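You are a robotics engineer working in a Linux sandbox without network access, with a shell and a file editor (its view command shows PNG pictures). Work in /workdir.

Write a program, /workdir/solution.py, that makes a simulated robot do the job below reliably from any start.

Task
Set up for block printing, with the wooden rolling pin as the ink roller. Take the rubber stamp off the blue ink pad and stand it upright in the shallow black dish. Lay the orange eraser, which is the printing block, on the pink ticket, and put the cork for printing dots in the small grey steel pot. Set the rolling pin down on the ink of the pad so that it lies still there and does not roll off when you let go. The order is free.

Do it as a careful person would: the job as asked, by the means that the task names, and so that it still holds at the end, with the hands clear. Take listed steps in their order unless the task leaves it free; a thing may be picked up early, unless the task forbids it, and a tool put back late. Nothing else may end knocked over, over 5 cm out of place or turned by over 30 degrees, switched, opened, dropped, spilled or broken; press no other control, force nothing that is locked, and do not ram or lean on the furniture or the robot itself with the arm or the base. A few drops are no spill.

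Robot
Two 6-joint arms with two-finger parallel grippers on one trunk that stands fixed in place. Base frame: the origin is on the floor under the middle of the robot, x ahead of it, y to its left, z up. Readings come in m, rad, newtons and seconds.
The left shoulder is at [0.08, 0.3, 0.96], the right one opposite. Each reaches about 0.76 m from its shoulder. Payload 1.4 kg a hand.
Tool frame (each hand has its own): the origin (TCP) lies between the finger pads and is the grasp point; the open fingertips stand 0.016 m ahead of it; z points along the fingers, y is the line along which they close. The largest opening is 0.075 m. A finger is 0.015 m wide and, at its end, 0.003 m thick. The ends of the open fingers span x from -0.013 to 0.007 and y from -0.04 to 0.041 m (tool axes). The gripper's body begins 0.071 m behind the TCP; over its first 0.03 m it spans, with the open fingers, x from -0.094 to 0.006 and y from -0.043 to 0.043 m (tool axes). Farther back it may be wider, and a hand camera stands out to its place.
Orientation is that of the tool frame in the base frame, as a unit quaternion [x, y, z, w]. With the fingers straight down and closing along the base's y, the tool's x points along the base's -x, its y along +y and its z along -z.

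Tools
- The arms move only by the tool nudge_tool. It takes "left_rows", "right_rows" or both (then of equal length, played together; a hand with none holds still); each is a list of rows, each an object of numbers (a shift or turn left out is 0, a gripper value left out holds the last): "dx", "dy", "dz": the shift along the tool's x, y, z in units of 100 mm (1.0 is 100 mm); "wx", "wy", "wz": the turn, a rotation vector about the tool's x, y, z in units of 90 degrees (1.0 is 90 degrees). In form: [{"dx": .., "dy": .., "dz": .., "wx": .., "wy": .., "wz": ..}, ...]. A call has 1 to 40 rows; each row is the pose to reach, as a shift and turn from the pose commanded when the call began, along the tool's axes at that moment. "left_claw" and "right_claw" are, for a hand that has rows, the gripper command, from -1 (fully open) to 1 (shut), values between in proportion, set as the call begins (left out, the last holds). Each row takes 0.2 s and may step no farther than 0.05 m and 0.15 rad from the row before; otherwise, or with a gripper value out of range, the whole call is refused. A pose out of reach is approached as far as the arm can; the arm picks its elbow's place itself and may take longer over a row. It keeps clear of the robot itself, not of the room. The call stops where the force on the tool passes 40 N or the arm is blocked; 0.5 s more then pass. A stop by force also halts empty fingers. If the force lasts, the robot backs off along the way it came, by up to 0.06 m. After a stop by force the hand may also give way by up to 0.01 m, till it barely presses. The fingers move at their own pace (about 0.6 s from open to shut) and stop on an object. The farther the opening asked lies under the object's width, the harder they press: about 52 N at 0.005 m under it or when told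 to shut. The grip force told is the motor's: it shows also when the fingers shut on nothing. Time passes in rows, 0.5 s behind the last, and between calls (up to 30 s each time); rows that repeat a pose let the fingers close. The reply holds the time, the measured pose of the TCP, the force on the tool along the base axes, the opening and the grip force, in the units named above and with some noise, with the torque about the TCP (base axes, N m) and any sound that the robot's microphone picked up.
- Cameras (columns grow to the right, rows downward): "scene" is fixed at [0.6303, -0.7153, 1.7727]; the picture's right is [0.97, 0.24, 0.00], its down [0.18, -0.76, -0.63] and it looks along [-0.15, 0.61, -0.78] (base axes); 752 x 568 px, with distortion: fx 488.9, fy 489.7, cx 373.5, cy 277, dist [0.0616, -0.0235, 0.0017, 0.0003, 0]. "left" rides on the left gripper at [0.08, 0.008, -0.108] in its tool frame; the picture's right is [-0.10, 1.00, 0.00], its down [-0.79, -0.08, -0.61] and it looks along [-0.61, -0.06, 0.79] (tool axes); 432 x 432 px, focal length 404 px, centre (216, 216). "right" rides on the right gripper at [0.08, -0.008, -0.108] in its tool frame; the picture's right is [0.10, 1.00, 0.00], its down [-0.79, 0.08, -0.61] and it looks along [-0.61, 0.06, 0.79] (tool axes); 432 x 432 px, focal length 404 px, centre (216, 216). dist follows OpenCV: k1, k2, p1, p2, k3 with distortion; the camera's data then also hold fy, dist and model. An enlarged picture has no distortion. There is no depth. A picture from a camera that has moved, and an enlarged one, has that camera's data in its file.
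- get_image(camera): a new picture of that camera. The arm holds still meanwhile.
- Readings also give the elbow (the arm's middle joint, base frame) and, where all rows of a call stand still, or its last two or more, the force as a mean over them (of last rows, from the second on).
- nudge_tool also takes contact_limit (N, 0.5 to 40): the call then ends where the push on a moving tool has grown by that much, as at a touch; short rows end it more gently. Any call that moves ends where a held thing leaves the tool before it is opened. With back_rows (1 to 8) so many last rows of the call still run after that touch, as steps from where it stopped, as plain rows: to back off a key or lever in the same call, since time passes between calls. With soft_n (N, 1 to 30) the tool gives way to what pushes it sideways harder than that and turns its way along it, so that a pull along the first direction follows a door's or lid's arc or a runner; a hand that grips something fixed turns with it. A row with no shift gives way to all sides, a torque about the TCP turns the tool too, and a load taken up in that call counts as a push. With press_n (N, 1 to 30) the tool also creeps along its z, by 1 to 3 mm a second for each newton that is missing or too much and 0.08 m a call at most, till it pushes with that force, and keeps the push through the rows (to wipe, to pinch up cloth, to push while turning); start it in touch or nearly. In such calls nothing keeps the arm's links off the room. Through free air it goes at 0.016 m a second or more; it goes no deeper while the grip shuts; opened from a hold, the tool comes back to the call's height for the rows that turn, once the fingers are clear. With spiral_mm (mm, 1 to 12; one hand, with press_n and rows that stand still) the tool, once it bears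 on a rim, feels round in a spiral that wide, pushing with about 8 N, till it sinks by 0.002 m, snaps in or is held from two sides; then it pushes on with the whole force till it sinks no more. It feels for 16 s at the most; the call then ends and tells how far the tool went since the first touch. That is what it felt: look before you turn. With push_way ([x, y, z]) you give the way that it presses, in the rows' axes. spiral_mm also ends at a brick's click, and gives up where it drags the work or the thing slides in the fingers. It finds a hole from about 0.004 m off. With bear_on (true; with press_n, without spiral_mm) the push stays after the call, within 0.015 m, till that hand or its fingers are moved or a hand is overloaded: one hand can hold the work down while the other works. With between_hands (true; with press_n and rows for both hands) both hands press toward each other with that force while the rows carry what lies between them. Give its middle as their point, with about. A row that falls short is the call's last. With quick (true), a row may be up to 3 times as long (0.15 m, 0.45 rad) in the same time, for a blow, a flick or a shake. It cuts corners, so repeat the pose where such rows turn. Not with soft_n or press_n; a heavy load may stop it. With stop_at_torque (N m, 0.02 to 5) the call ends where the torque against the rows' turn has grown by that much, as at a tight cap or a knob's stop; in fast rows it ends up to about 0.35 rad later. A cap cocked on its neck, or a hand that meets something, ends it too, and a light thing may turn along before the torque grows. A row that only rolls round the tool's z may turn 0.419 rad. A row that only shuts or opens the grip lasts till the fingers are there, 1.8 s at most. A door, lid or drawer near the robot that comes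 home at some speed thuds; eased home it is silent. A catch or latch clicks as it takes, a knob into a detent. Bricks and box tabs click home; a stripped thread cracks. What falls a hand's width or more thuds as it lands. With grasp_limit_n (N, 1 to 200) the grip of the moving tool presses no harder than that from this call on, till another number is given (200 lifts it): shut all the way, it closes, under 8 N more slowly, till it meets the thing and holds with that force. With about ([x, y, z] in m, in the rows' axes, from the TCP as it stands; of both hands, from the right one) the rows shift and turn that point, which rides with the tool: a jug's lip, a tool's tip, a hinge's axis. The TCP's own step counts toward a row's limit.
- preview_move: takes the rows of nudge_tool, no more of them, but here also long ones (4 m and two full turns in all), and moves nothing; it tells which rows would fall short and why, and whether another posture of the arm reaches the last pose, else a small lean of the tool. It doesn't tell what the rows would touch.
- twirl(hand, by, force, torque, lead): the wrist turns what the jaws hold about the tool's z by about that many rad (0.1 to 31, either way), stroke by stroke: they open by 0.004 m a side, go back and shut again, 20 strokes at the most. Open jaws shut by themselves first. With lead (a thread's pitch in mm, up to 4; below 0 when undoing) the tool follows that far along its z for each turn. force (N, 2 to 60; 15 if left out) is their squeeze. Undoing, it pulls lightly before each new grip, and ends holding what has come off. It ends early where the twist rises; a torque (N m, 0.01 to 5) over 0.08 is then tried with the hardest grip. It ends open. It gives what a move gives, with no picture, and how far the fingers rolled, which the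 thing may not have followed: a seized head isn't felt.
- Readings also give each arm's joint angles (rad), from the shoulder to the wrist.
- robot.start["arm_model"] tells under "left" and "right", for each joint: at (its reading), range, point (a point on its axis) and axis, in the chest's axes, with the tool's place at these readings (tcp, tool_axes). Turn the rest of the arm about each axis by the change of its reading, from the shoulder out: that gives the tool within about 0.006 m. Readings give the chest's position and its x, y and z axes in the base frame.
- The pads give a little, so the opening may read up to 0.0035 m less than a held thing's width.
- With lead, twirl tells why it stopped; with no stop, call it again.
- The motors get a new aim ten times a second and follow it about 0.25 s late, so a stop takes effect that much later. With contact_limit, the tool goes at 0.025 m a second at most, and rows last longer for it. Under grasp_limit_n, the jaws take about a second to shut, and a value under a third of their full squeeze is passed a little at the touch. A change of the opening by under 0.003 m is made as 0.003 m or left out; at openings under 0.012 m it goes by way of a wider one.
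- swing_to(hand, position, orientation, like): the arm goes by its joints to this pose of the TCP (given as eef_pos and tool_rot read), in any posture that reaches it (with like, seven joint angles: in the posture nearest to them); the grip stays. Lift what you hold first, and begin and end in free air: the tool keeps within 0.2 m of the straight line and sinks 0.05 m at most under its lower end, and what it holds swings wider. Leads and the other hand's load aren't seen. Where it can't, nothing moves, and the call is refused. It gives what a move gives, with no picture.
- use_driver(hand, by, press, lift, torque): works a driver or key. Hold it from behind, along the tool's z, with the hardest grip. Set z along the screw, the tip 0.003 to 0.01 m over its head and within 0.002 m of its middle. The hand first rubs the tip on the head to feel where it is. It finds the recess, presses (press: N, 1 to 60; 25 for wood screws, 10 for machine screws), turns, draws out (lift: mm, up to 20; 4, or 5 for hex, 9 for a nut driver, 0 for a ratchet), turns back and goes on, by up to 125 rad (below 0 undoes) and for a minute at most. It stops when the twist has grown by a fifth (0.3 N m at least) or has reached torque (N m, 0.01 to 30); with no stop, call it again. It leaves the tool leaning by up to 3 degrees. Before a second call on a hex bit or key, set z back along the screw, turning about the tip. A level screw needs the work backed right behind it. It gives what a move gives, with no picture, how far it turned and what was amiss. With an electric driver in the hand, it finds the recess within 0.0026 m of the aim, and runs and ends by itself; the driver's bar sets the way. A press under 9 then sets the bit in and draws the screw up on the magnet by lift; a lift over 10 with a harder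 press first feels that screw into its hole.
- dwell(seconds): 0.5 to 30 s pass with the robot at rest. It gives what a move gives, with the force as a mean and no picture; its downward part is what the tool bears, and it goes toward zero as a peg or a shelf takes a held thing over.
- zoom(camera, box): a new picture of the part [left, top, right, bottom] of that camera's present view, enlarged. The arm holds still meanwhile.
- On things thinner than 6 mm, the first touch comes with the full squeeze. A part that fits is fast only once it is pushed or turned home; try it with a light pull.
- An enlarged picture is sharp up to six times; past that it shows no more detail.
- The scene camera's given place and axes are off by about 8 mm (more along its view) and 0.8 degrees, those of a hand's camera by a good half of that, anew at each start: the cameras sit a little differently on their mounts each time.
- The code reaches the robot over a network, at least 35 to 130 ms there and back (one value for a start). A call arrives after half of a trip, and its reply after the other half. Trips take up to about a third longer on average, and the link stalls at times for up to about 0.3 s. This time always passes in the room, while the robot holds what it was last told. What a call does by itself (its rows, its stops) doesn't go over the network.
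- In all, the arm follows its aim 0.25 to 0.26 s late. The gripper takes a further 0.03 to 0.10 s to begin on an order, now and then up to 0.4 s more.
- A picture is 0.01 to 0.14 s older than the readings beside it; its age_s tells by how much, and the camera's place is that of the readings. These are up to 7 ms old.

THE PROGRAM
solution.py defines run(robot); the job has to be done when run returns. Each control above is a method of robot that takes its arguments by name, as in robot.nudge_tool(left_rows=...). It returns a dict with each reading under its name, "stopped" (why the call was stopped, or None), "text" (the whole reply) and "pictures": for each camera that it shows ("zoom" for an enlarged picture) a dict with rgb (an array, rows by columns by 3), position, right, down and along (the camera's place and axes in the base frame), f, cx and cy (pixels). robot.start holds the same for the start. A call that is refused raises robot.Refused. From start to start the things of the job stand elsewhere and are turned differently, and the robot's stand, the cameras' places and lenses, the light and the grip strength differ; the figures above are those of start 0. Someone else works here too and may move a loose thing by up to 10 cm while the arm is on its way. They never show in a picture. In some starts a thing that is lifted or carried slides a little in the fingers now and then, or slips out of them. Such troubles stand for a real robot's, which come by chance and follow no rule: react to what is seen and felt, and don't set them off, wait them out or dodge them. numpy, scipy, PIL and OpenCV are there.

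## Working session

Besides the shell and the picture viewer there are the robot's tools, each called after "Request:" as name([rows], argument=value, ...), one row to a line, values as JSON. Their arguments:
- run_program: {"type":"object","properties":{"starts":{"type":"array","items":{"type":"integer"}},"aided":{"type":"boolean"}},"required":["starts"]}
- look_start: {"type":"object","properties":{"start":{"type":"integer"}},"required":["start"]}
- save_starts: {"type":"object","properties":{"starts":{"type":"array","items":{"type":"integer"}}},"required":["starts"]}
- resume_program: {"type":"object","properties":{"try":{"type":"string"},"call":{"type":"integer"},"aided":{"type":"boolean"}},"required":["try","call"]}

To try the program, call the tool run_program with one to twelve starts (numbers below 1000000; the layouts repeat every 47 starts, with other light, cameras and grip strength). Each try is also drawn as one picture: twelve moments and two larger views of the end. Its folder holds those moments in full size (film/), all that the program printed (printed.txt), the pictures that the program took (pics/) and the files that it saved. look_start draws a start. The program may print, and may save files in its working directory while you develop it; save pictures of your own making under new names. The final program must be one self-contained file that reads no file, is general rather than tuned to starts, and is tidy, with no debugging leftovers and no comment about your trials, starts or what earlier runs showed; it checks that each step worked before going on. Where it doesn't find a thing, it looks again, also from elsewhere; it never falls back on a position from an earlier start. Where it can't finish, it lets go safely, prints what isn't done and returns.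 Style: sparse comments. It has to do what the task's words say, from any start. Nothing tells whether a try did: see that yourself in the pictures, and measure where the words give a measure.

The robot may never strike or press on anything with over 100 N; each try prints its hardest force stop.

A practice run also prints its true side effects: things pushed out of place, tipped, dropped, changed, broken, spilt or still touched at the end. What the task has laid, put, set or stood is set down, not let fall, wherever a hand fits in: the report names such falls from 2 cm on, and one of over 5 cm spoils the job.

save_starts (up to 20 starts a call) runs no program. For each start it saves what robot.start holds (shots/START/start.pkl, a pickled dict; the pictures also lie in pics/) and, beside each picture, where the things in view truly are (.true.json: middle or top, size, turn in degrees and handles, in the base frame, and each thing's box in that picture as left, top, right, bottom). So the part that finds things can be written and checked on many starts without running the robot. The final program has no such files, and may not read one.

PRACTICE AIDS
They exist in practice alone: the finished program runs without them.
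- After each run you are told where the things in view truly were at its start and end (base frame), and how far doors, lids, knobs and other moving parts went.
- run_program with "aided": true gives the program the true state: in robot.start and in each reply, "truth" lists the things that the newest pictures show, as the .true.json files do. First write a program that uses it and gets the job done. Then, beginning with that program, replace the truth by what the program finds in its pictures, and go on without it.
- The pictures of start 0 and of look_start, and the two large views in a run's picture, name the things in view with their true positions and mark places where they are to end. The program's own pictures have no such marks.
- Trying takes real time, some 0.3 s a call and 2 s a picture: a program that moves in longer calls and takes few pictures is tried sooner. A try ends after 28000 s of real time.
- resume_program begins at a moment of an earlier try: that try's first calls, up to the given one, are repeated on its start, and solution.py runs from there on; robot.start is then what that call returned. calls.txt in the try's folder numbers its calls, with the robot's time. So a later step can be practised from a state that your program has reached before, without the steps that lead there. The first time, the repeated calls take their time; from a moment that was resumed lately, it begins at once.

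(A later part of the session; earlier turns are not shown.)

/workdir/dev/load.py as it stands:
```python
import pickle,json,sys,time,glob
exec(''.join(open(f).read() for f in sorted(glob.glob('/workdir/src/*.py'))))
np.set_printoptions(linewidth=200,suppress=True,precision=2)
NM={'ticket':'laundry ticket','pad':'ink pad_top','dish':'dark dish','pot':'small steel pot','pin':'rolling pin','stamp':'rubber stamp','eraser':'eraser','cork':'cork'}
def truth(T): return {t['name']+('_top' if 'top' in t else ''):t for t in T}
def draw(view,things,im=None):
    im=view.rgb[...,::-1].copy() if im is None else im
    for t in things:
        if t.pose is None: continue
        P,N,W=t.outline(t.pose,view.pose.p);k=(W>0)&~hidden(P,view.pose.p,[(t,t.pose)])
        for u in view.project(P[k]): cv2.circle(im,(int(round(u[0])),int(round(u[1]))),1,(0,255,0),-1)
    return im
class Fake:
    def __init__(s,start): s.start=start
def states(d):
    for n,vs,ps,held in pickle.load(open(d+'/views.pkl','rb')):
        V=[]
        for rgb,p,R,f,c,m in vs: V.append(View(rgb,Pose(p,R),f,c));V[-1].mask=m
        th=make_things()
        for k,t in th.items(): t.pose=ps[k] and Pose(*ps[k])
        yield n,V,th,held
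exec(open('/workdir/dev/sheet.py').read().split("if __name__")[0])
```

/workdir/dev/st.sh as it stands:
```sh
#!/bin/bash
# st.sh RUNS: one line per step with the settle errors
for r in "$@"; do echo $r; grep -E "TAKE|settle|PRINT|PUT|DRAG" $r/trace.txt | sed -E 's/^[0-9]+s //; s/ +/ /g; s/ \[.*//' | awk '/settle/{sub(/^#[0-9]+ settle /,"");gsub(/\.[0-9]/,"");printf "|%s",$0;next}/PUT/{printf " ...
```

Request:
run_program(starts=[282,285,286,289,293,295,297,299])

```text
start 282: the program ran to its end; ended at 551 s after 281 calls; force stops 0; side effects: none; picture: runs/022_start282/film.png
truly, at the start (base frame, m): rubber stamp middle [0.514, -0.143, 0.963], turned -90.0 degrees; dark dish middle [0.662, -0.364, 0.926], turned -154.0 degrees; eraser middle [0.694, -0.046, 0.916], turned 161.0 degrees; laundry ticket middle [0.609, 0.122, 0.911], turned -172.0 degrees; cork middle [0.491, -0.006, 0.92], turned 106.0 degrees; small steel pot middle [0.446, 0.196, 0.943], turned 119.0 degrees; rolling pin middle [0.426, -0.143, 0.938], turned -90.0 degrees; ink pad top [0.514, -0.143, 0.924], turned -90.0 degrees; ink pad middle [0.55, -0.143, 0.918], turned -90.0 degrees; cupboard door middle [0.427, -0.145, 0.51], turned to 0.0 degrees (shut 0.0, open 94.0)
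truly, at the end (base frame, m): rubber stamp middle [0.669, -0.365, 0.953], turned -60.0 degrees; dark dish middle [0.665, -0.364, 0.926], turned -154.0 degrees; eraser middle [0.603, 0.116, 0.918], turned -178.0 degrees; laundry ticket middle [0.609, 0.122, 0.911], turned -172.0 degrees; cork middle [0.443, 0.206, 0.924], turned 52.0 degrees; small steel pot middle [0.446, 0.196, 0.943], turned 119.0 degrees; rolling pin middle [0.515, -0.136, 0.954], turned 90.0 degrees
truly, parts that move: cupboard door turns from 0 (shut) to 94 (open) degrees: 0 at the start, 0 to 0 on the way, 0 at the end
the pin could not be lined up
real 894 cpu 76 sim 550.9 calls 281

start 285: the program ran to its end; ended at 723 s after 359 calls; force stops 0; side effects: none; picture: runs/022_start285/film.png
truly, at the start (base frame, m): rubber stamp middle [0.514, -0.139, 0.963], turned -90.0 degrees; dark dish middle [0.629, -0.391, 0.926], turned -51.0 degrees; eraser middle [0.552, 0.158, 0.916], turned 49.0 degrees; laundry ticket middle [0.654, 0.166, 0.911], turned -122.0 degrees; cork middle [0.613, -0.019, 0.921], turned 135.0 degrees; small steel pot middle [0.453, 0.275, 0.943], turned -32.0 degrees; rolling pin middle [0.413, -0.128, 0.938], turned -90.0 degrees; ink pad top [0.514, -0.139, 0.924], turned -90.0 degrees; ink pad middle [0.55, -0.139, 0.918], turned -90.0 degrees
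truly, at the end (base frame, m): rubber stamp middle [0.633, -0.391, 0.953], turned -70.0 degrees; dark dish middle [0.629, -0.391, 0.926], turned -51.0 degrees; eraser middle [0.658, 0.166, 0.918], turned 15.0 degrees; laundry ticket middle [0.656, 0.165, 0.911], turned -122.0 degrees; cork middle [0.45, 0.284, 0.924], turned 43.0 degrees; small steel pot middle [0.453, 0.275, 0.943], turned -32.0 degrees; rolling pin middle [0.512, -0.138, 0.954], turned 91.0 degrees
truly, parts that move: cupboard door turns from 0 (shut) to 94 (open) degrees: 0 at the start, 0 to 0 on the way, 0 at the end
real 1044 cpu 122 sim 722.9 calls 359

start 286: the program ran to its end; ended at 452 s after 237 calls; force stops 0; side effects: none; picture: runs/022_start286/film.png
truly, at the start (base frame, m): rubber stamp middle [0.514, -0.118, 0.963], turned -90.0 degrees; dark dish middle [0.674, -0.313, 0.926], turned 67.0 degrees; eraser middle [0.742, 0.158, 0.916], turned 5.0 degrees; laundry ticket middle [0.592, 0.195, 0.911], turned -75.0 degrees; cork middle [0.404, 0.061, 0.921], turned 51.0 degrees; small steel pot middle [0.488, 0.244, 0.943], turned -102.0 degrees; rolling pin middle [0.416, -0.235, 0.938], turned -94.0 degrees; ink pad top [0.514, -0.118, 0.924], turned -90.0 degrees
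truly, at the end (base frame, m): rubber stamp middle [0.677, -0.314, 0.953], turned -62.0 degrees; dark dish middle [0.675, -0.313, 0.926], turned 66.0 degrees; eraser middle [0.594, 0.197, 0.918], turned 43.0 degrees; laundry ticket middle [0.594, 0.195, 0.911], turned -75.0 degrees; cork middle [0.489, 0.252, 0.924], turned 39.0 degrees; small steel pot middle [0.488, 0.244, 0.943], turned -102.0 degrees; rolling pin middle [0.519, -0.113, 0.954], turned -90.0 degrees
something is not where it was
real 708 cpu 70 sim 451.5 calls 237

start 289: the program ran to its end; ended at 704 s after 318 calls; force stops 0; side effects: none; picture: runs/022_start289/film.png
truly, at the start (base frame, m): rubber stamp middle [0.514, -0.11, 0.963], turned -90.0 degrees; dark dish middle [0.635, -0.318, 0.926], turned 149.0 degrees; eraser middle [0.521, 0.105, 0.916], turned 70.0 degrees; laundry ticket middle [0.585, 0.289, 0.911], turned -33.0 degrees; cork middle [0.618, -0.003, 0.921], turned -51.0 degrees; small steel pot middle [0.438, 0.251, 0.943], turned 8.0 degrees; rolling pin middle [0.425, -0.11, 0.938], turned -90.0 degrees; ink pad top [0.514, -0.11, 0.924], turned -90.0 degrees; ink pad middle [0.55, -0.11, 0.918], turned -90.0 degrees; cupboard door middle [0.427, -0.095, 0.51], turned to 0.0 degrees (shut 0.0, open 94.0)
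truly, at the end (base frame, m): rubber stamp middle [0.641, -0.32, 0.953], turned -61.0 degrees; dark dish middle [0.637, -0.318, 0.926], turned 148.0 degrees; eraser middle [0.591, 0.287, 0.918], turned 148.0 degrees; laundry ticket middle [0.585, 0.289, 0.911], turned -33.0 degrees; cork middle [0.431, 0.261, 0.924], turned -114.0 degrees; small steel pot middle [0.437, 0.251, 0.943], turned 8.0 degrees; rolling pin middle [0.517, -0.109, 0.954], turned -90.0 degrees
truly, parts that move: cupboard door turns from 0 (shut) to 94 (open) degrees: 0 at the start, 0 to 0 on the way, 0 at the end
something is not where it was
something is not where it was
the pad has gone from its place
real 1022 cpu 101 sim 703.0 calls 318

start 293: the program ran to its end; ended at 702 s after 363 calls; force stops 0; side effects: none; picture: runs/022_start293/film.png
truly, at the start (base frame, m): rubber stamp middle [0.514, -0.135, 0.963], turned -90.0 degrees; dark dish middle [0.641, -0.301, 0.926], turned -94.0 degrees; eraser middle [0.667, -0.031, 0.916], turned 132.0 degrees; laundry ticket middle [0.609, 0.112, 0.911], turned 111.0 degrees; cork middle [0.509, 0.158, 0.921], turned -169.0 degrees; small steel pot middle [0.462, 0.284, 0.943], turned -73.0 degrees; rolling pin middle [0.426, -0.058, 0.938], turned 87.0 degrees; ink pad top [0.514, -0.135, 0.924], turned -90.0 degrees; ink pad middle [0.55, -0.135, 0.918], turned -90.0 degrees
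truly, at the end (base frame, m): rubber stamp middle [0.642, -0.301, 0.953], turned -51.0 degrees; dark dish middle [0.644, -0.301, 0.926], turned -95.0 degrees; eraser middle [0.629, 0.088, 0.918], turned 155.0 degrees; laundry ticket middle [0.607, 0.11, 0.911], turned 107.0 degrees; cork middle [0.462, 0.275, 0.924], turned -42.0 degrees; small steel pot middle [0.462, 0.284, 0.943], turned -73.0 degrees; rolling pin middle [0.511, -0.135, 0.954], turned 86.0 degrees
truly, parts that move: cupboard door turns from 0 (shut) to 94 (open) degrees: 0 at the start, 0 to 0 on the way, 0 at the end
real 1032 cpu 104 sim 701.6 calls 363

start 295: the program ran to its end; ended at 578 s after 292 calls; force stops 0; side effects: none; picture: runs/022_start295/film.png
truly, at the start (base frame, m): rubber stamp middle [0.575, -0.29, 0.963], turned -90.0 degrees; dark dish middle [0.654, -0.456, 0.926], turned -72.0 degrees; eraser middle [0.717, -0.208, 0.916], turned -108.0 degrees; laundry ticket middle [0.664, 0.07, 0.911], turned -137.0 degrees; cork middle [0.553, -0.09, 0.921], turned 50.0 degrees; small steel pot middle [0.49, 0.09, 0.943], turned -37.0 degrees; rolling pin middle [0.436, -0.254, 0.938], turned 89.0 degrees; ink pad top [0.575, -0.29, 0.924], turned -90.0 degrees; ink pad middle [0.611, -0.29, 0.918], turned -90.0 degrees; cupboard door middle [0.427, -0.245, 0.51], turned to 0.0 degrees (shut 0.0, open 94.0)
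truly, at the end (base frame, m): rubber stamp middle [0.659, -0.457, 0.953], turned -69.0 degrees; dark dish middle [0.656, -0.457, 0.926], turned -72.0 degrees; eraser middle [0.66, 0.053, 0.918], turned 136.0 degrees; laundry ticket middle [0.665, 0.07, 0.911], turned -137.0 degrees; cork middle [0.479, 0.092, 0.924], turned 62.0 degrees; small steel pot middle [0.49, 0.09, 0.943], turned -37.0 degrees; rolling pin middle [0.577, -0.296, 0.954], turned -100.0 degrees
truly, parts that move: cupboard door turns from 0 (shut) to 94 (open) degrees: 0 at the start, 0 to 0 on the way, 0 at the end
real 854 cpu 82 sim 577.1 calls 292

start 297: the program ran to its end; ended at 537 s after 275 calls; force stops 0; side effects: none; picture: runs/022_start297/film.png
truly, at the start (base frame, m): rubber stamp middle [0.514, -0.157, 0.963], turned -90.0 degrees; dark dish middle [0.57, -0.317, 0.926], turned -90.0 degrees; eraser middle [0.666, 0.149, 0.916], turned 104.0 degrees; laundry ticket middle [0.557, 0.063, 0.911], turned 4.0 degrees; cork middle [0.655, -0.053, 0.921], turned -130.0 degrees; small steel pot middle [0.468, 0.176, 0.943], turned 3.0 degrees; rolling pin middle [0.419, -0.153, 0.938], turned -86.0 degrees; ink pad top [0.514, -0.157, 0.924], turned -90.0 degrees; ink pad middle [0.55, -0.157, 0.918], turned -90.0 degrees
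truly, at the end (base frame, m): rubber stamp middle [0.568, -0.316, 0.953], turned -121.0 degrees; dark dish middle [0.57, -0.317, 0.926], turned -90.0 degrees; eraser middle [0.563, 0.06, 0.918], turned 90.0 degrees; laundry ticket middle [0.557, 0.063, 0.911], turned 4.0 degrees; small steel pot middle [0.468, 0.176, 0.943], turned 3.0 degrees; rolling pin middle [0.512, -0.159, 0.954], turned -110.0 degrees
truly, parts that move: cupboard door turns from 0 (shut) to 94 (open) degrees: 0 at the start, 0 to 0 on the way, 0 at the end
real 813 cpu 83 sim 537.0 calls 275

start 299: the program ran to its end; ended at 484 s after 254 calls; force stops 0; side effects: none; picture: runs/022_start299/film.png
truly, at the start (base frame, m): rubber stamp middle [0.569, 0.01, 0.963], turned -90.0 degrees; dark dish middle [0.663, -0.172, 0.926], turned 69.0 degrees; eraser middle [0.682, 0.154, 0.916], turned 95.0 degrees; laundry ticket middle [0.651, 0.411, 0.911], turned 121.0 degrees; cork middle [0.55, 0.097, 0.921], turned 77.0 degrees; small steel pot middle [0.464, 0.432, 0.943], turned 62.0 degrees; rolling pin middle [0.48, 0.01, 0.938], turned -90.0 degrees; ink pad top [0.569, 0.01, 0.924], turned -90.0 degrees; ink pad middle [0.605, 0.01, 0.918], turned -90.0 degrees
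truly, at the end (base frame, m): rubber stamp middle [0.667, -0.171, 0.953], turned -119.0 degrees; dark dish middle [0.664, -0.172, 0.926], turned 69.0 degrees; eraser middle [0.66, 0.41, 0.918], turned -149.0 degrees; laundry ticket middle [0.651, 0.411, 0.911], turned 121.0 degrees; cork middle [0.453, 0.431, 0.924], turned 130.0 degrees; small steel pot middle [0.464, 0.432, 0.943], turned 62.0 degrees; rolling pin middle [0.574, 0.005, 0.954], turned -95.0 degrees
truly, parts that move: cupboard door turns from 0 (shut) to 94 (open) degrees: 0 at the start, 0 to 0 on the way, 0 at the end; tap lever turns from 0 (shut) to 40 (open) degrees: 0 at the start, 0 to 0 on the way, 0 at the end
real 761 cpu 71 sim 483.6 calls 254
```

```bash
cd /workdir; bash dev/st.sh runs/022*; cat dev/tr.sh; grep -n -B12 -A12 "could not be lined" runs/022_start282/trace.txt | cut -c1-220
```

```text
runs/022_start282

#48 TAKE stamp right 1.0/1.0 h-30 l0 t45 |1|0|3 2|5 1 1|3 PUT|2|4 3|0|1 2 5
#89 TAKE cork left 0.7/1.4 h10 l-4 t30 |1|0|1|1|0 PUT|3 0|0|1|1 1
#129 DRAG eraser right 2.9 h135 l-40 t-20 |2|0|1|1 0
#157 TAKE eraser right 3.8/5.9 h-3 l8 t50 |3 6 11|11 1|2 6|3 2 3|2 PUT|6 5 3|13 1|0|2 2 4
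#207 TAKE pin right 0.0/0.1 h89 l0 t-0 |1|1|1|1 1|10 3 PUT
#246 PRINT the pin could not be lined up  PUT|9 1|0|5 0|2 1 1
runs/022_start285

#48 TAKE stamp right 0.8/0.8 h-31 l0 t40 |1|3 0|1|0|1 PUT|0|3 1|1|0
#85 DRAG cork right 1.2 h135 l-30 t-0 |1|4 2|1|3 1 3
#114 DRAG cork right 1.3 h135 l-30 t-10 |2|3 2|1|3 0
#142 TAKE cork left 5.7/6.5 h15 l-16 t50 |2|3 1|3 5|4 2 2|10 2 PUT|1|1|1|1
#185 TAKE eraser left 0.8/0.8 h50 l0 t40 |3 2|3 5|1|4 1|3 PUT|3 3 0|4 3|14 7|2 1
#231 DRAG eraser left 9.4 h90 l-30 t-0 |3 2|1|1|0
#264 TAKE eraser left 1.0/1.0 h-6 l0 t45 |0|5 3|2|5 2 0|2 PUT|1|5 2|1|7 1 2
#307 TAKE pin right 0.2/0.2 h89 l-7 t-10 |1|0|2 0|1|13 7 PUT|11 4 1|0|2|3 0
runs/022_start286

#48 TAKE stamp right 1.2/1.2 h-29 l0 t50 |2|2 2|1|0|3 PUT|3 3 1|3 2|2 1|2 2 2
#91 TAKE cork left 0.6/1.3 h-38 l4 t30 |0|3 1|1|0|6 2 PUT|1|1|1|1
#129 DRAG eraser left 6.2 h90 l-50 t-0 
#137 PRINT something is not where it was 
#143 TAKE eraser left 1.5/1.5 h-5 l0 t48 |6 1|4 1|2|3 1|1 PUT|1|1|1|0
#183 TAKE pin right 0.0/0.2 h-93 l0 t-10 |1|1|1|0|13 4 PUT|11 4 1|2|1|3 1 1
runs/022_start289

#49 TAKE stamp right 0.8/0.8 h-30 l0 t40 
#57 TAKE stamp right 0.8/0.8 h-28 l0 t40 |1|4 2|1|3 1|1 PUT|2|3 2|3 1|2 0
#100 DRAG cork right 8.0 h60 l-65 t0 
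#108 PRINT something is not where it was 
#114 DRAG cork right 9.5 h60 l-60 t0 
#122 PRINT something is not where it was 
#163 TAKE cork left 4.4/5.1 h30 l-16 t50 |5 3 0|8 10|1|1|6 4 PUT|3 2|1|1|1
#206 TAKE eraser left 0.7/0.7 h-98 l3 t25 |18 14 19|7 5|1|3 2 4|1 PUT|5 2|2|1|2 4 2
#252 TAKE pin right 0.3/0.3 h91 l0 t25 |1|1|2|0|13 3 PUT
#275 PRINT the pad has gone from its place  PUT|5 6 1|3 3|1|1 0
runs/022_start293

#48 TAKE stamp right 1.0/1.0 h-31 l0 t45 |2|3 2|3 1|0|0 PUT|3 2|1|2|3 0
#87 TAKE cork left 0.4/1.4 h-80 l4 t25 |2|4 0|2|1 1 1|10 1 PUT|2|1|1|2 2 1
#130 DRAG eraser right 5.0 h-75 l45 t-0 |3 1|1|1|1
#155 DRAG eraser right 5.2 h-75 l45 t-0 |4 1|1|2|3 1
#181 TAKE eraser left 7.4/7.4 h-38 l8 t50 |13 35 24|18 5|14 16|10 3 3|18 10 PUT|0|5 0|0|0
#232 TAKE pin right 0.6/1.0 h87 l7 t30 |1|2|0|1|17 3 PUT|4 2|6 2|0|3 1 3
#276 DRAG eraser left 9.0 h90 l-25 t-10 |2|2|0|3 2 2
#304 DRAG eraser left 9.3 h75 l-30 t0 |3 2|1|0|2 1 2
#331 DRAG eraser left 9.4 h-120 l30 t0 |1|1|0|0
runs/022_start295

#48 TAKE stamp right 1.0/1.1 h-31 l0 t45 |0|1|1|0|5 PUT|3|3 2|5 2|13 1 1
#87 TAKE cork left 1.0/1.7 h-41 l0 t45 |2|5 2|1|1|2 PUT|2|1|1|1
#125 DRAG eraser right 2.1 h105 l-40 t-0 |1|2 3|1|2 1
#152 TAKE eraser right 2.7/4.4 h53 l-5 t42 |3 3 0|1|0|3 3 0|2 PUT|1|4 3|2|1 1 3
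#197 TAKE eraser left 1.2/1.9 h-15 l3 t48 |0|3 0|1|0|11 1 PUT|7 1|0|2|2 1 1
#239 TAKE pin right 0.3/1.2 h88 l-7 t-20 |2|2 0|0|1|18 7 PUT|14 8 11|13 2|1|0
runs/022_start297

#48 TAKE stamp right 0.3/0.4 h30 l0 t25 |0|1|1|0|1 PUT|2|1|0|4 1 1
#85 DRAG cork right 2.2 h-75 l40 t-0 |3 0|4 2|1|1 1
#112 DRAG cork right 2.4 h135 l-40 t-0 |1|2|3 3|2 1 1
#143 TAKE cork left 2.6/3.0 h-35 l0 t48 |2|1|2|0|8 4 PUT|2|3 0|1|0
#183 TAKE eraser left 3.6/3.6 h-50 l5 t47 |0|2|6 1|1 2 1|1 PUT|6 1|2|0|1 1 1
#227 TAKE pin right 0.2/1.6 h95 l0 t20 |1|1|0|0|11 3 PUT|4 4 4|0|2 2|0
runs/022_start299

#48 TAKE stamp right 1.0/1.2 h39 l0 t45 |2|6 3|3 0|1|2 PUT|1|3 0|3 5|2 3 1
#89 TAKE cork left 0.6/1.3 h-9 l-4 t30 |2|2|0|2 0|6 0 PUT|3|1|1|1
#129 DRAG eraser left 1.7 h-120 l35 t0 |2|0|3 2|1 0
#158 TAKE eraser left 4.1/4.1 h-64 l5 t48 |6 0|4 5|0|0|5 PUT|1|5 2|0|2 4 3
#201 TAKE pin right 2.4/4.2 h89 l-27 t35 |1|3 0|1|3 0|27 22 PUT|6 6 10|12 4|7 8|6 4 3
#!/bin/bash
# tr.sh RUNDIR [lines]: short trace
grep -E "TAKE|TESTSLIP|DRAG|PRINT|STOP|UPSET|LOST|slid" /workdir/runs/$1/trace.txt | sed -E 's/see .* moved/moved/; s/ +/ /g' | cut -c1-100 | awk '{k=$0; sub(/^[0-9]+s #[0-9]+ (moved [0-9]+ )?/,"",k); if(k!=p)print; p=k}' | head -${2:-40}
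126-444s #229   reg None [0. 0. 0. 0. 0. 0.]
127-444s #230   see pin 0.46/0.6>0.64 tic 0.94/0.4 pad 0.77/0.7>0.76 dis 0.62/0.8 sta 0.71/1.0 era 0.72/0.5 moved 2  
128-444s #230   slid [ -8.9   0.  -12.7   0.    0.8  -0. ]
129-458s #234   reg None [0. 0. 0. 0. 0. 0.]
130-458s #235   see pin 0.40/0.6>0.60 tic 0.91/0.6 pad 0.74/1.0>0.76 dis 0.62/0.9 sta 0.70/1.0 era 0.86/0.7 moved 3  
131-458s #235   slid [ 9.5  0.  12.7 -0.  -1.7 -0. ]
132-472s #239   reg None [0. 0. 0. 0. 0. 0.]
133-472s #240   see pin 0.48/0.6>0.63 tic 0.90/0.4 pad 0.78/0.7>0.73 dis 0.61/0.9 sta 0.71/1.0 era 0.72/0.5 moved 2  
134-472s #240   slid [-10.2   0.  -14.    0.    1.7  -0. ]
135-485s #244   reg None [0. 0. 0. 0. 0. 0.]
136-485s #245   see pin 0.41/0.6>0.61 tic 0.90/0.6 pad 0.76/0.9>0.76 dis 0.65/0.9 sta 0.70/1.0 era 0.86/0.7 moved 4  
137-485s #245   slid [10.2  0.  14.  -0.  -1.7  0. ]
138:488s #246 PRINT the pin could not be lined up
139-488s #246 PUT onto_goal
140-501s #250   reg None [0. 0. 0. 0. 0. 0.]
141-501s #251   see pin 0.50/0.6>0.57 tic 0.90/0.4 pad 0.78/0.7>0.77 dis 0.66/0.7 sta 0.69/1.0 era 0.75/0.6 moved 4  
142-501s #251   slid [-5.1  0.  -1.3 -0.  -0.8  0. ]
143-505s #253   settle 9.9 1.6
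144-507s #254   settle 0.8
145-507s #255   reg None [0. 0. 0. 0. 0. 0.]
146-507s #256   see pin 0.50/0.6>0.70 tic 0.92/0.5 pad 0.65/0.8 dis 0.62/0.7 sta 0.70/1.0 era 0.74/0.5 moved 0  
147-507s #256   slid [-6.4  0.  -7.6  0.   0.4 -0. ]
148-510s #258   settle 5.9 0.8
149-514s #261   settle 2.9 1.8 1.4
150-514s #261   down h-91 l5 t-1 stop 7 at [-0.8 -0.1  8.4]
```

View /workdir/runs/022_start293/film.png

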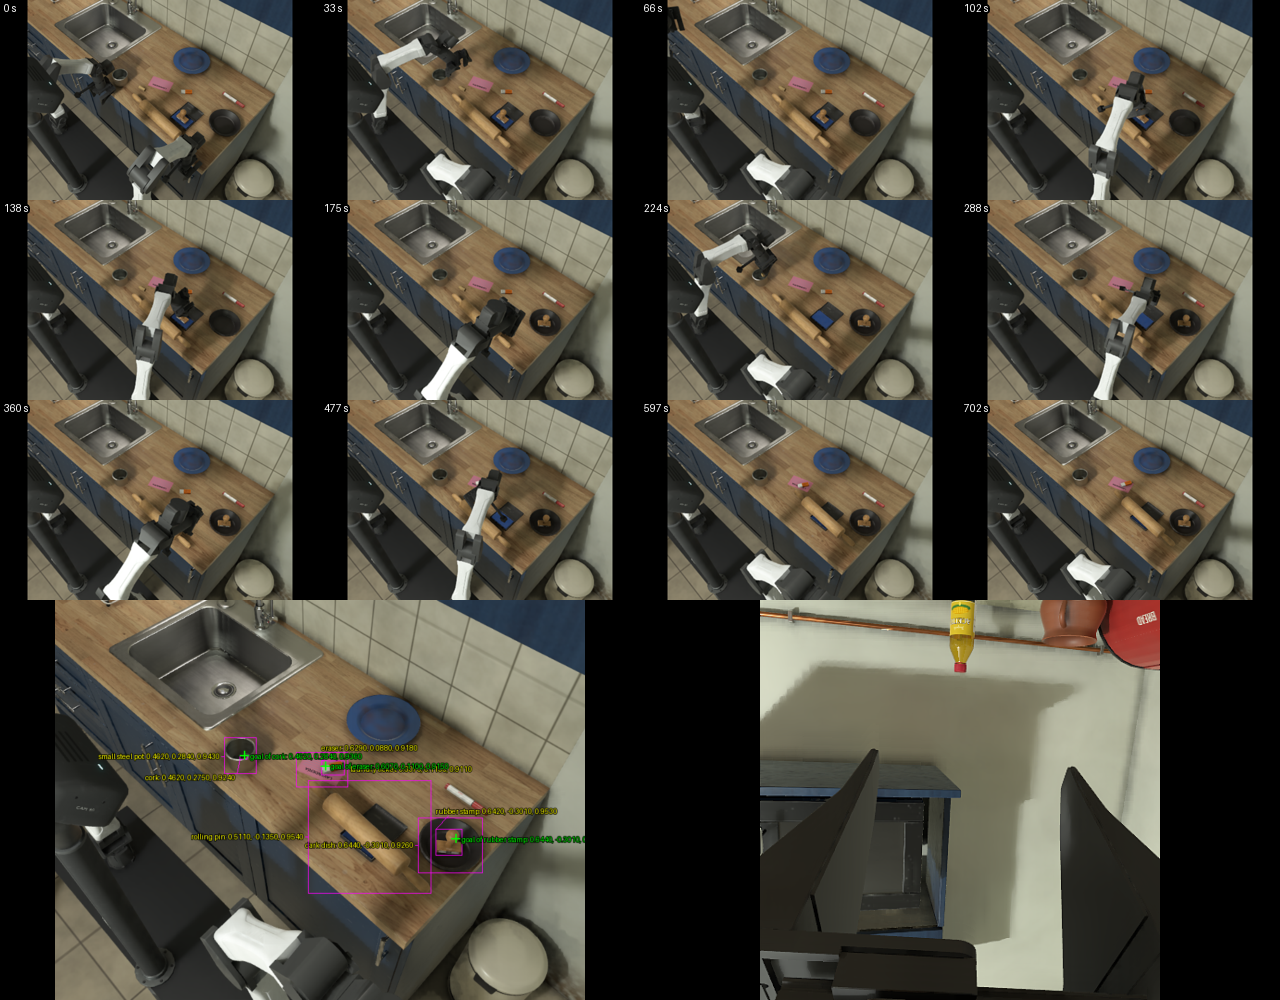

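```bash
cd /workdir; awk '{n=substr($2,2)+0} n>=176 && n<=363' runs/022_start293/trace.txt | grep -v -E "  reg|settle" | cut -c1-190
```

```text
365s #181   see tic 0.97/1.0>0.97 pad 0.82/1.0>0.82 dis 0.55/1.0>0.55 pot 0.80/1.0>0.80 pin 0.62/1.0>0.62 sta 0.72/1.0>0.72 era 0.82/1.0>0.83 moved 0  
365s #181 TAKE eraser left 7.4/7.4 h-38 l8 t50 [654.8  -8.2 928.4] gap 44
372s #182   grip 44 -> 43.2 shift [-0.8  0.5  0.8]
382s #186   see tic 0.97/0.5 pad 0.82/1.0 dis 0.58/1.0 pin 0.59/1.0 sta 0.67/1.0 era 0.85/1.0 moved 0  
385s #189   see tic 0.98/0.1 pad 0.77/1.2 dis 0.57/1.0 pin 0.60/1.0 sta 0.69/1.0 era 0.58/1.6>0.59 moved 3  
396s #196   see tic 0.58/0.4 pad 0.81/1.0 dis 0.56/1.0 pin 0.60/0.9 sta 0.69/1.0 era 0.36/1.6>0.37 moved 0  
405s #201   down h-41 l8 t50 stop 5 at [-5.2  2.5  4.2]
416s #205   pressed at [-0.8  3.6  2.7] aim -12 F [-6.4, 2.6, 4.3]
418s #206   grip 0 -> 21.6 shift [ 3.7 -4.7 -1.5]
418s #206   gripped gap 0.0216 hold [-2.1 -0.  24.2]
422s #208 PUT onto_goal
426s #211   see era 0.27/1.0>0.54 tic 0.78/1.6>0.79 pad 0.83/1.0 dis 0.71/0.4 pot 0.83/0.5 pin 0.62/0.7 sta 0.83/0.3 moved 6  
426s #211   slid [-3.2 -0.  15.3 -0.   6.7  0. ]
432s #214   see era 0.25/1.4>0.62 tic 0.85/1.4>0.85 pad 0.80/1.0 dis 0.75/0.4 pin 0.60/0.8 sta 0.82/0.3 moved 0  
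432s #214   slid [-7.3 -0.  -0.3 -0.  -4.  -0. ]
438s #219   see era 0.60/1.1>0.60 tic 0.79/1.7 pad 0.81/1.0 dis 0.76/0.4 pin 0.60/0.8 sta 0.82/0.2 moved 0  
441s #221   down h-31 l9 t47 stop 7 at [ 0.3 -1.   7.2]
446s #224   pressed at [ 2.1 -0.3 -3.5] aim -8 F [1.4, -0.7, 2.2]
447s #225   grip 35 -> 35.2 shift [-1.1  0.4 -1.8]
460s #232   see tic 0.94/1.0>0.96 pad 0.82/1.0>0.82 dis 0.55/1.0>0.55 pot 0.80/1.0>0.79 pin 0.62/1.0>0.62 sta 0.71/1.0>0.71 era 0.78/1.0>0.81 moved 0 UPSET ['eraser'] 
460s #232 TAKE pin right 0.6/1.0 h87 l7 t30 [436.8 -60.3 935.5] gap 75
467s #233   grip 75 -> 74.80000000000001 shift [-0.2 -0.5  0.7]
477s #237   see tic 0.94/0.5 pad 0.87/0.7 dis 0.58/0.9 pot 0.87/0.8 pin 0.62/0.9 sta 0.69/1.0 era 0.62/0.5 moved 0 UPSET ['eraser'] 
480s #240   see tic 0.96/0.2 pad 0.86/0.6 dis 0.61/1.0 pot 0.79/1.0 pin 0.57/1.0>0.56 sta 0.65/1.0 moved 0 UPSET ['eraser'] 
485s #244   see tic 0.96/0.3 pad 0.87/0.6 dis 0.62/0.9 pot 0.84/0.9 pin 0.54/1.0 sta 0.71/1.0 moved 0 UPSET ['eraser'] 
489s #246   down h87 l7 t30 stop 2 at [ 0. -0.  3.]
491s #247   grip 0 -> 55.599999999999994 shift [ 0.1 -0.2 -0.1]
491s #247   gripped gap 0.0556 hold [-2.7 -0.   2.6]
495s #249 PUT onto_goal
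498s #252   see pin 0.48/1.0>0.49 tic 0.91/0.8 pad 0.81/0.2 dis 0.61/1.0 pot 0.81/0.9 sta 0.63/1.0 era 0.83/1.0 moved 0 UPSET ['eraser'] 
505s #258   see pin 0.51/1.0>0.52 tic 0.93/1.0 pad 0.80/0.2 dis 0.61/1.0 pot 0.81/1.0 sta 0.66/1.0 era 0.83/1.0 moved 0 UPSET ['eraser'] 
510s #262   down h86 l-4 t30 stop 7 at [-1.3 -1.   3.4]
513s #264   pressed at [ 0.4 -0.3  0.5] aim -5 F [0.7, 0.4, -3.7]
515s #265   unload shift [-0.4  0.7 -1. ]
517s #266   grip 62 -> 61.6 shift [-0.3 -0.2 -0.2]
521s #268   grip 75 -> 74.39999999999999 shift [ 0.  -0.1  0. ]
536s #276   see tic 0.95/1.0>0.96 pad 0.69/0.6>0.76 dis 0.55/1.0>0.55 pot 0.79/1.0>0.79 pin 0.59/1.0>0.60 sta 0.71/1.0>0.71 era 0.81/1.0>0.81 moved 0 UPSET ['eraser'] 
536s #276 DRAG eraser left 9.0 h90 l-25 t-10 [616.4 111.  949.7] [-15. -26.   0.]
544s #277   grip 0 -> 0.0 shift [-0.5  0.1  0.5]
555s #281   see tic 0.89/2.0 pad 0.72/0.6 dis 0.64/0.5 pot 0.80/0.7 pin 0.60/0.9 sta 0.81/0.5 era 0.72/2.0 moved 0 UPSET ['eraser'] 
558s #284   see tic 0.86/1.6 pad 0.67/0.6 dis 0.59/0.5 pot 0.69/0.2 pin 0.59/0.9 sta 0.73/0.6 era 0.71/1.7>0.76 moved 10  
564s #288   see tic 0.83/1.5 pad 0.72/0.6 dis 0.64/0.5 pot 0.71/0.1 pin 0.59/0.8 sta 0.75/0.5 era 0.78/1.6 moved 0  
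569s #292   down h91 l-25 t-10 stop 5 at [-1.8  0.1  2.4]
574s #295   pressed at [ 2.  -1.2 -2.2] aim -8 F [4.6, -1.9, 2.8]
590s #304   see tic 0.96/1.0>0.96 pad 0.69/0.6>0.75 dis 0.55/1.0>0.55 pot 0.80/1.0>0.79 pin 0.60/1.0>0.61 sta 0.71/1.0>0.72 era 0.22/1.0>0.82 moved 0 UPSET ['eraser'] 
590s #304 DRAG eraser left 9.3 h75 l-30 t0 [613.   98.2 948.6] [15. 26.  0.]
597s #305   grip 0 -> 0.0 shift [-0.3  0.1  0.3]
607s #309   see tic 0.88/1.7 pad 0.68/0.6 dis 0.63/0.5 pot 0.81/0.6 pin 0.62/0.9 sta 0.81/0.5 era 0.70/2.0 moved 0 UPSET ['eraser'] 
610s #312   see tic 0.80/1.6 pad 0.67/0.6 dis 0.64/0.5 pot 0.72/0.1 pin 0.61/0.9 sta 0.70/0.6 era 0.62/1.6>0.77 moved 10  
617s #317   see tic 0.85/1.5 pad 0.72/0.6 dis 0.62/0.5 pin 0.61/0.9 sta 0.72/0.6 era 0.79/1.5 moved 0  
622s #321   down h75 l-30 t0 stop 5 at [-3.3  1.2  2.6]
625s #323   pressed at [-0.3 -0.2 -1.9] aim -5 F [-1.8, 1.3, 0.2]
640s #331   see tic 0.90/1.0>0.90 pad 0.69/0.6>0.76 dis 0.55/1.0>0.55 pot 0.80/1.0>0.80 pin 0.61/1.0>0.61 sta 0.71/1.0>0.71 era 0.35/1.0>0.80 moved 0 UPSET ['eraser'] 
640s #331 DRAG eraser left 9.4 h-120 l30 t0 [628.4 106.6 948.6] [-15. -26.   0.]
647s #332   grip 0 -> 0.0 shift [ 0.4 -0.1  0.1]
658s #337   see tic 0.82/1.4 pad 0.68/0.6 dis 0.64/0.5 pot 0.70/0.2 pin 0.58/1.0 sta 0.81/0.5 era 0.64/2.0 moved 0 UPSET ['eraser'] 
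662s #340   see tic 0.84/1.3 pad 0.64/0.8 dis 0.63/0.5 pin 0.61/0.8 sta 0.81/0.5 era 0.53/1.5>0.84 moved 10  
666s #344   see tic 0.83/1.1 pad 0.67/0.6 dis 0.67/0.5 pin 0.62/0.8 sta 0.66/0.6 era 0.84/1.3 moved 0  
670s #346   down h-120 l30 t0 stop 5 at [-2.7  1.1  4.5]
674s #349   pressed at [ 1.9  0.  -3.2] aim -8 F [2.7, -1.0, 1.7]
691s #358   see tic 0.90/0.9>0.88 pad 0.69/0.6>0.76 dis 0.55/1.0>0.55 pot 0.80/1.0>0.79 pin 0.61/1.0>0.61 sta 0.71/1.0>0.72 era 0.18/1.0>0.78 moved 0  
702s #363   see tic 0.96/1.0>0.94 pad 0.69/0.6>0.75 dis 0.54/1.0>0.54 pot 0.80/1.0>0.80 pin 0.60/1.0>0.61 sta 0.71/1.0>0.71 era 0.78/1.0>0.78 moved 0  
```

```bash
cd /workdir; awk '{n=substr($2,2)+0} n>=185 && n<=270' runs/022_start285/trace.txt | grep -v -E "  reg" | cut -c1-190
```

```text
403s #185   see tic 0.96/1.0>0.96 pad 0.81/1.0>0.81 dis 0.64/1.0>0.67 pot 0.77/1.0>0.79 pin 0.58/1.0>0.58 sta 0.69/1.0>0.68 era 0.83/1.0>0.83 moved 0  
403s #185 TAKE eraser left 0.8/0.8 h50 l0 t40 [541.6 148.  926.4] gap 42
410s #186   grip 42 -> 42.2 shift [-0.1  0.   0.3]
419s #190   see tic 0.89/1.6 pad 0.81/1.0 pot 0.77/0.6 pin 0.58/0.7 era 0.85/0.8 moved 0  
422s #193   see tic 0.80/1.3 pad 0.79/1.0 pin 0.58/0.7 era 0.78/1.4>0.79 moved 1  
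426s #195   settle 3.5 2.4
428s #197   settle 3.2 5.1
428s #199   see tic 0.79/1.1 pad 0.81/1.0 pin 0.57/0.7 era 0.67/1.3 moved 0  
430s #200   settle 1.6
433s #202   settle 4.3 1.3
433s #202   down h49 l0 t40 stop 5 at [-0.2  0.1  3.7]
435s #204   pressed at [-0.2  0.6  0.5] aim -5 F [-3.3, 2.0, -0.7]
438s #205   grip 0 -> 21.3 shift [ 0.1  0.7 -0.2]
438s #205   gripped gap 0.0213 hold [ 2.7 -0.  11.7]
440s #206   settle 3.7
440s #206 PUT onto_goal
446s #210   see era 0.52/0.8>0.50 tic 0.80/1.4>0.80 pad 0.81/0.9 pot 0.76/0.7 pin 0.64/0.5 moved 0  
451s #213   settle 3.0 3.7 0.8
454s #215   settle 4.3 3.9
454s #217   see era 0.53/0.7>0.56 tic 0.77/1.5 pad 0.80/1.0 pot 0.76/0.6 pin 0.63/0.5 moved 0  
457s #219   settle 14.3 7.5
459s #221   settle 2.1 1.4
459s #221   down h-15 l0 t40 stop 7 at [ 0.1 -0.1  8.4]
463s #223   pressed at [ 0.7 -0.4  0.9] aim -5 F [1.5, 0.1, 0.9]
464s #224   grip 35 -> 35.0 shift [ 0.1  0.5 -0.2]
477s #231   see tic 0.92/1.0>0.92 pad 0.81/1.0>0.81 dis 0.63/1.0>0.66 pot 0.77/1.0>0.78 pin 0.57/1.0>0.56 sta 0.70/1.0>0.69 era 0.55/1.0>0.63 moved 0 UPSET ['eraser'] 
477s #231 DRAG eraser left 9.4 h90 l-30 t-0 [640.2 162.4 948.6] [ -7.8 -29.    0. ]
485s #232   grip 0 -> 0.0 shift [-0.3  0.  -0. ]
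495s #236   see tic 0.90/1.6 pad 0.78/1.0 pot 0.76/1.0 pin 0.61/0.5 era 0.54/2.0>0.64 moved 10  
499s #239   see tic 0.91/1.4 pad 0.80/1.0 pot 0.76/1.0 pin 0.63/0.5 era 0.66/1.8>0.68 moved 1  
504s #241   settle 3.3 2.6
505s #242   settle 1.2
505s #244   see tic 0.83/1.4 pad 0.80/1.0 pot 0.80/1.0 pin 0.63/0.5 era 0.67/1.6 moved 0  
507s #245   settle 1.5
509s #246   settle 0.9
509s #246   down h88 l-30 t0 stop 5 at [-2.8  1.   5.3]
514s #249   pressed at [ 4.6 -0.8 -2.7] aim -8 F [5.6, -0.8, 2.0]
529s #257   see tic 0.89/1.0>0.90 pad 0.81/1.0>0.81 dis 0.63/1.0>0.66 pot 0.77/1.0>0.78 pin 0.58/1.0>0.58 sta 0.70/1.0>0.69 era 0.22/1.0>0.52 moved 0  LOST ['eraser']
546s #261 PEEK [660. 150. 910.] True
558s #264 TAKE eraser left 1.0/1.0 h-6 l0 t45 [648.  136.5 927.9] gap 42
560s #265   grip 42 -> 41.8 shift [-0.4  0.1 -0. ]
569s #269   see era 0.78/0.8>0.78 tic 0.97/0.9 pad 0.79/1.0 pot 0.73/1.0 pin 0.61/0.5 moved 1  
```

```bash
cd /workdir; cat dev/sees.py dev/crop.py; python3 dev/sees.py 022_start293 189 196 211 214 219 284
```

```text
import cv2,numpy as np,sys
ims=[cv2.imread(f'runs/{sys.argv[1]}/see{int(n):03d}.jpg') for n in sys.argv[2:]]
ims=[cv2.resize(i,(int(i.shape[1]*330/i.shape[0]),330)) for i in ims];w=max(i.shape[1] for i in ims)
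ims=[np.pad(i,((0,0),(0,w-i.shape[1]),(0,0))) for i in ims]
if len(ims)%2:ims.append(ims[0]*0)
cv2.imwrite('dev/s.png',np.vstack([np.hstack(ims[i:i+2]) for i in range(0,len(ims),2)]))
exec(open('dev/load.py').read())
# crop.py RUN:N:x:y ...  crops of the views round a point
ims=[]
for a in sys.argv[1:]:
    d,n,x,y=a.split(':');c=np.array([float(x),float(y),COUNTER+.02])
    for k,V,th,held in states('runs/'+d):
        if k!=int(n):continue
        for v in V:
            im=draw(v,[t for t in th.values() if t.pose]);u=v.project(c[None])[0];h=v.focal*.11/length(c-v.pose.p);s=360/(2*h)
            M=np.array([[s,0,180-s*u[0]],[0,s,180-s*u[1]]]);o=cv2.warpAffine(im,M,(360,360),flags=cv2.INTER_CUBIC);cv2.putText(o,f'{d[-3:]} {n}',(3,14),0,.5,(0,255,255),1);ims.append(o)
while len(ims)%4:ims.append(ims[0]*0)
cv2.imwrite('dev/s.png',np.vstack([np.hstack(ims[i:i+4]) for i in range(0,len(ims),4)]))
```

View /workdir/dev/s.png

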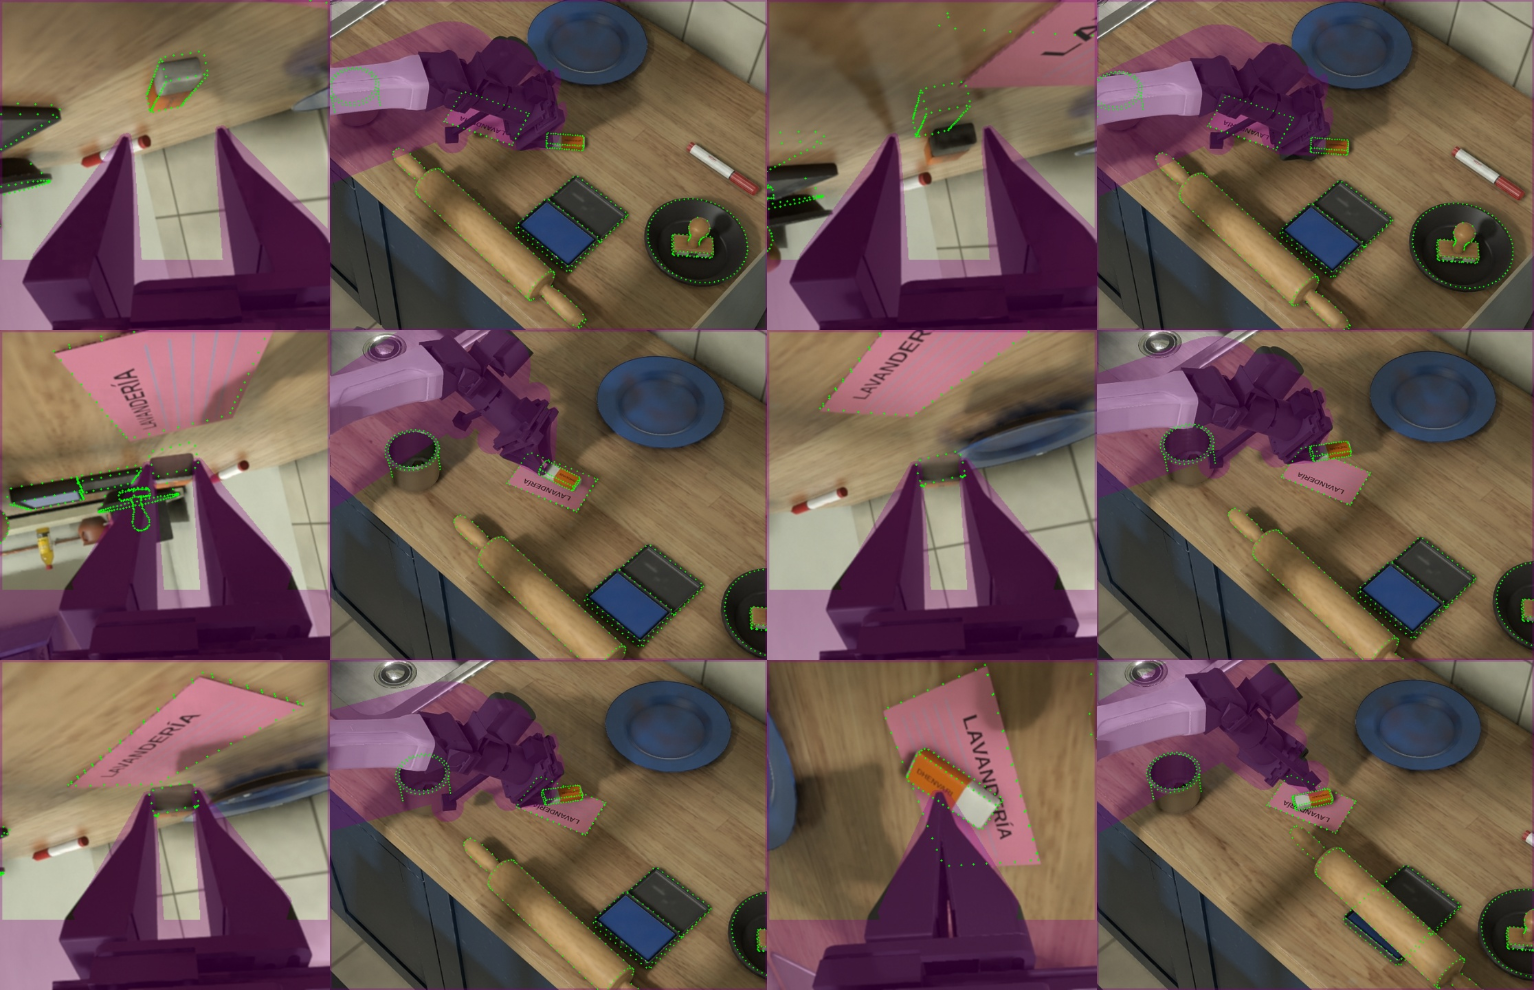

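```bash
cd /workdir; awk '{n=substr($2,2)+0} n>=181 && n<=220' runs/022_start293/trace.txt | grep -E "  reg|settle" | cut -c1-190; python3 dev/crop.py 022_start285:231:.645:.165 022_start285:239:.645:.165 022_start285:257:.645:.145 022_start293:232:.61:.11 022_start293:284:.61:.11 022_start293:363:.62:.1
```

```text
382s #185   reg 451 [-6.6  0.6 -4.3 -0.2 -1.2 -0.2]
385s #188   reg None [0. 0. 0. 0. 0. 0.]
392s #192   settle 13.3 35.8 24.5
396s #194   settle 18.4 5.4
396s #195   reg None [0. 0. 0. 0. 0. 0.]
400s #198   settle 14.8 16.6
405s #201   settle 10.4 3.8 3.8
422s #208   settle 18.6 10.2
426s #210   reg None [0. 0. 0. 0. 0. 0.]
432s #213   reg 416 [-2.   0.3 -1.6 -0.2 -1.1 -0.1]
435s #215   settle 0.7
438s #217   settle 5.1 0.8
438s #218   reg 199 [-2.1 -1.7 -1.7 -0.1 -1.  -0.2]
440s #220   settle 0.8
```

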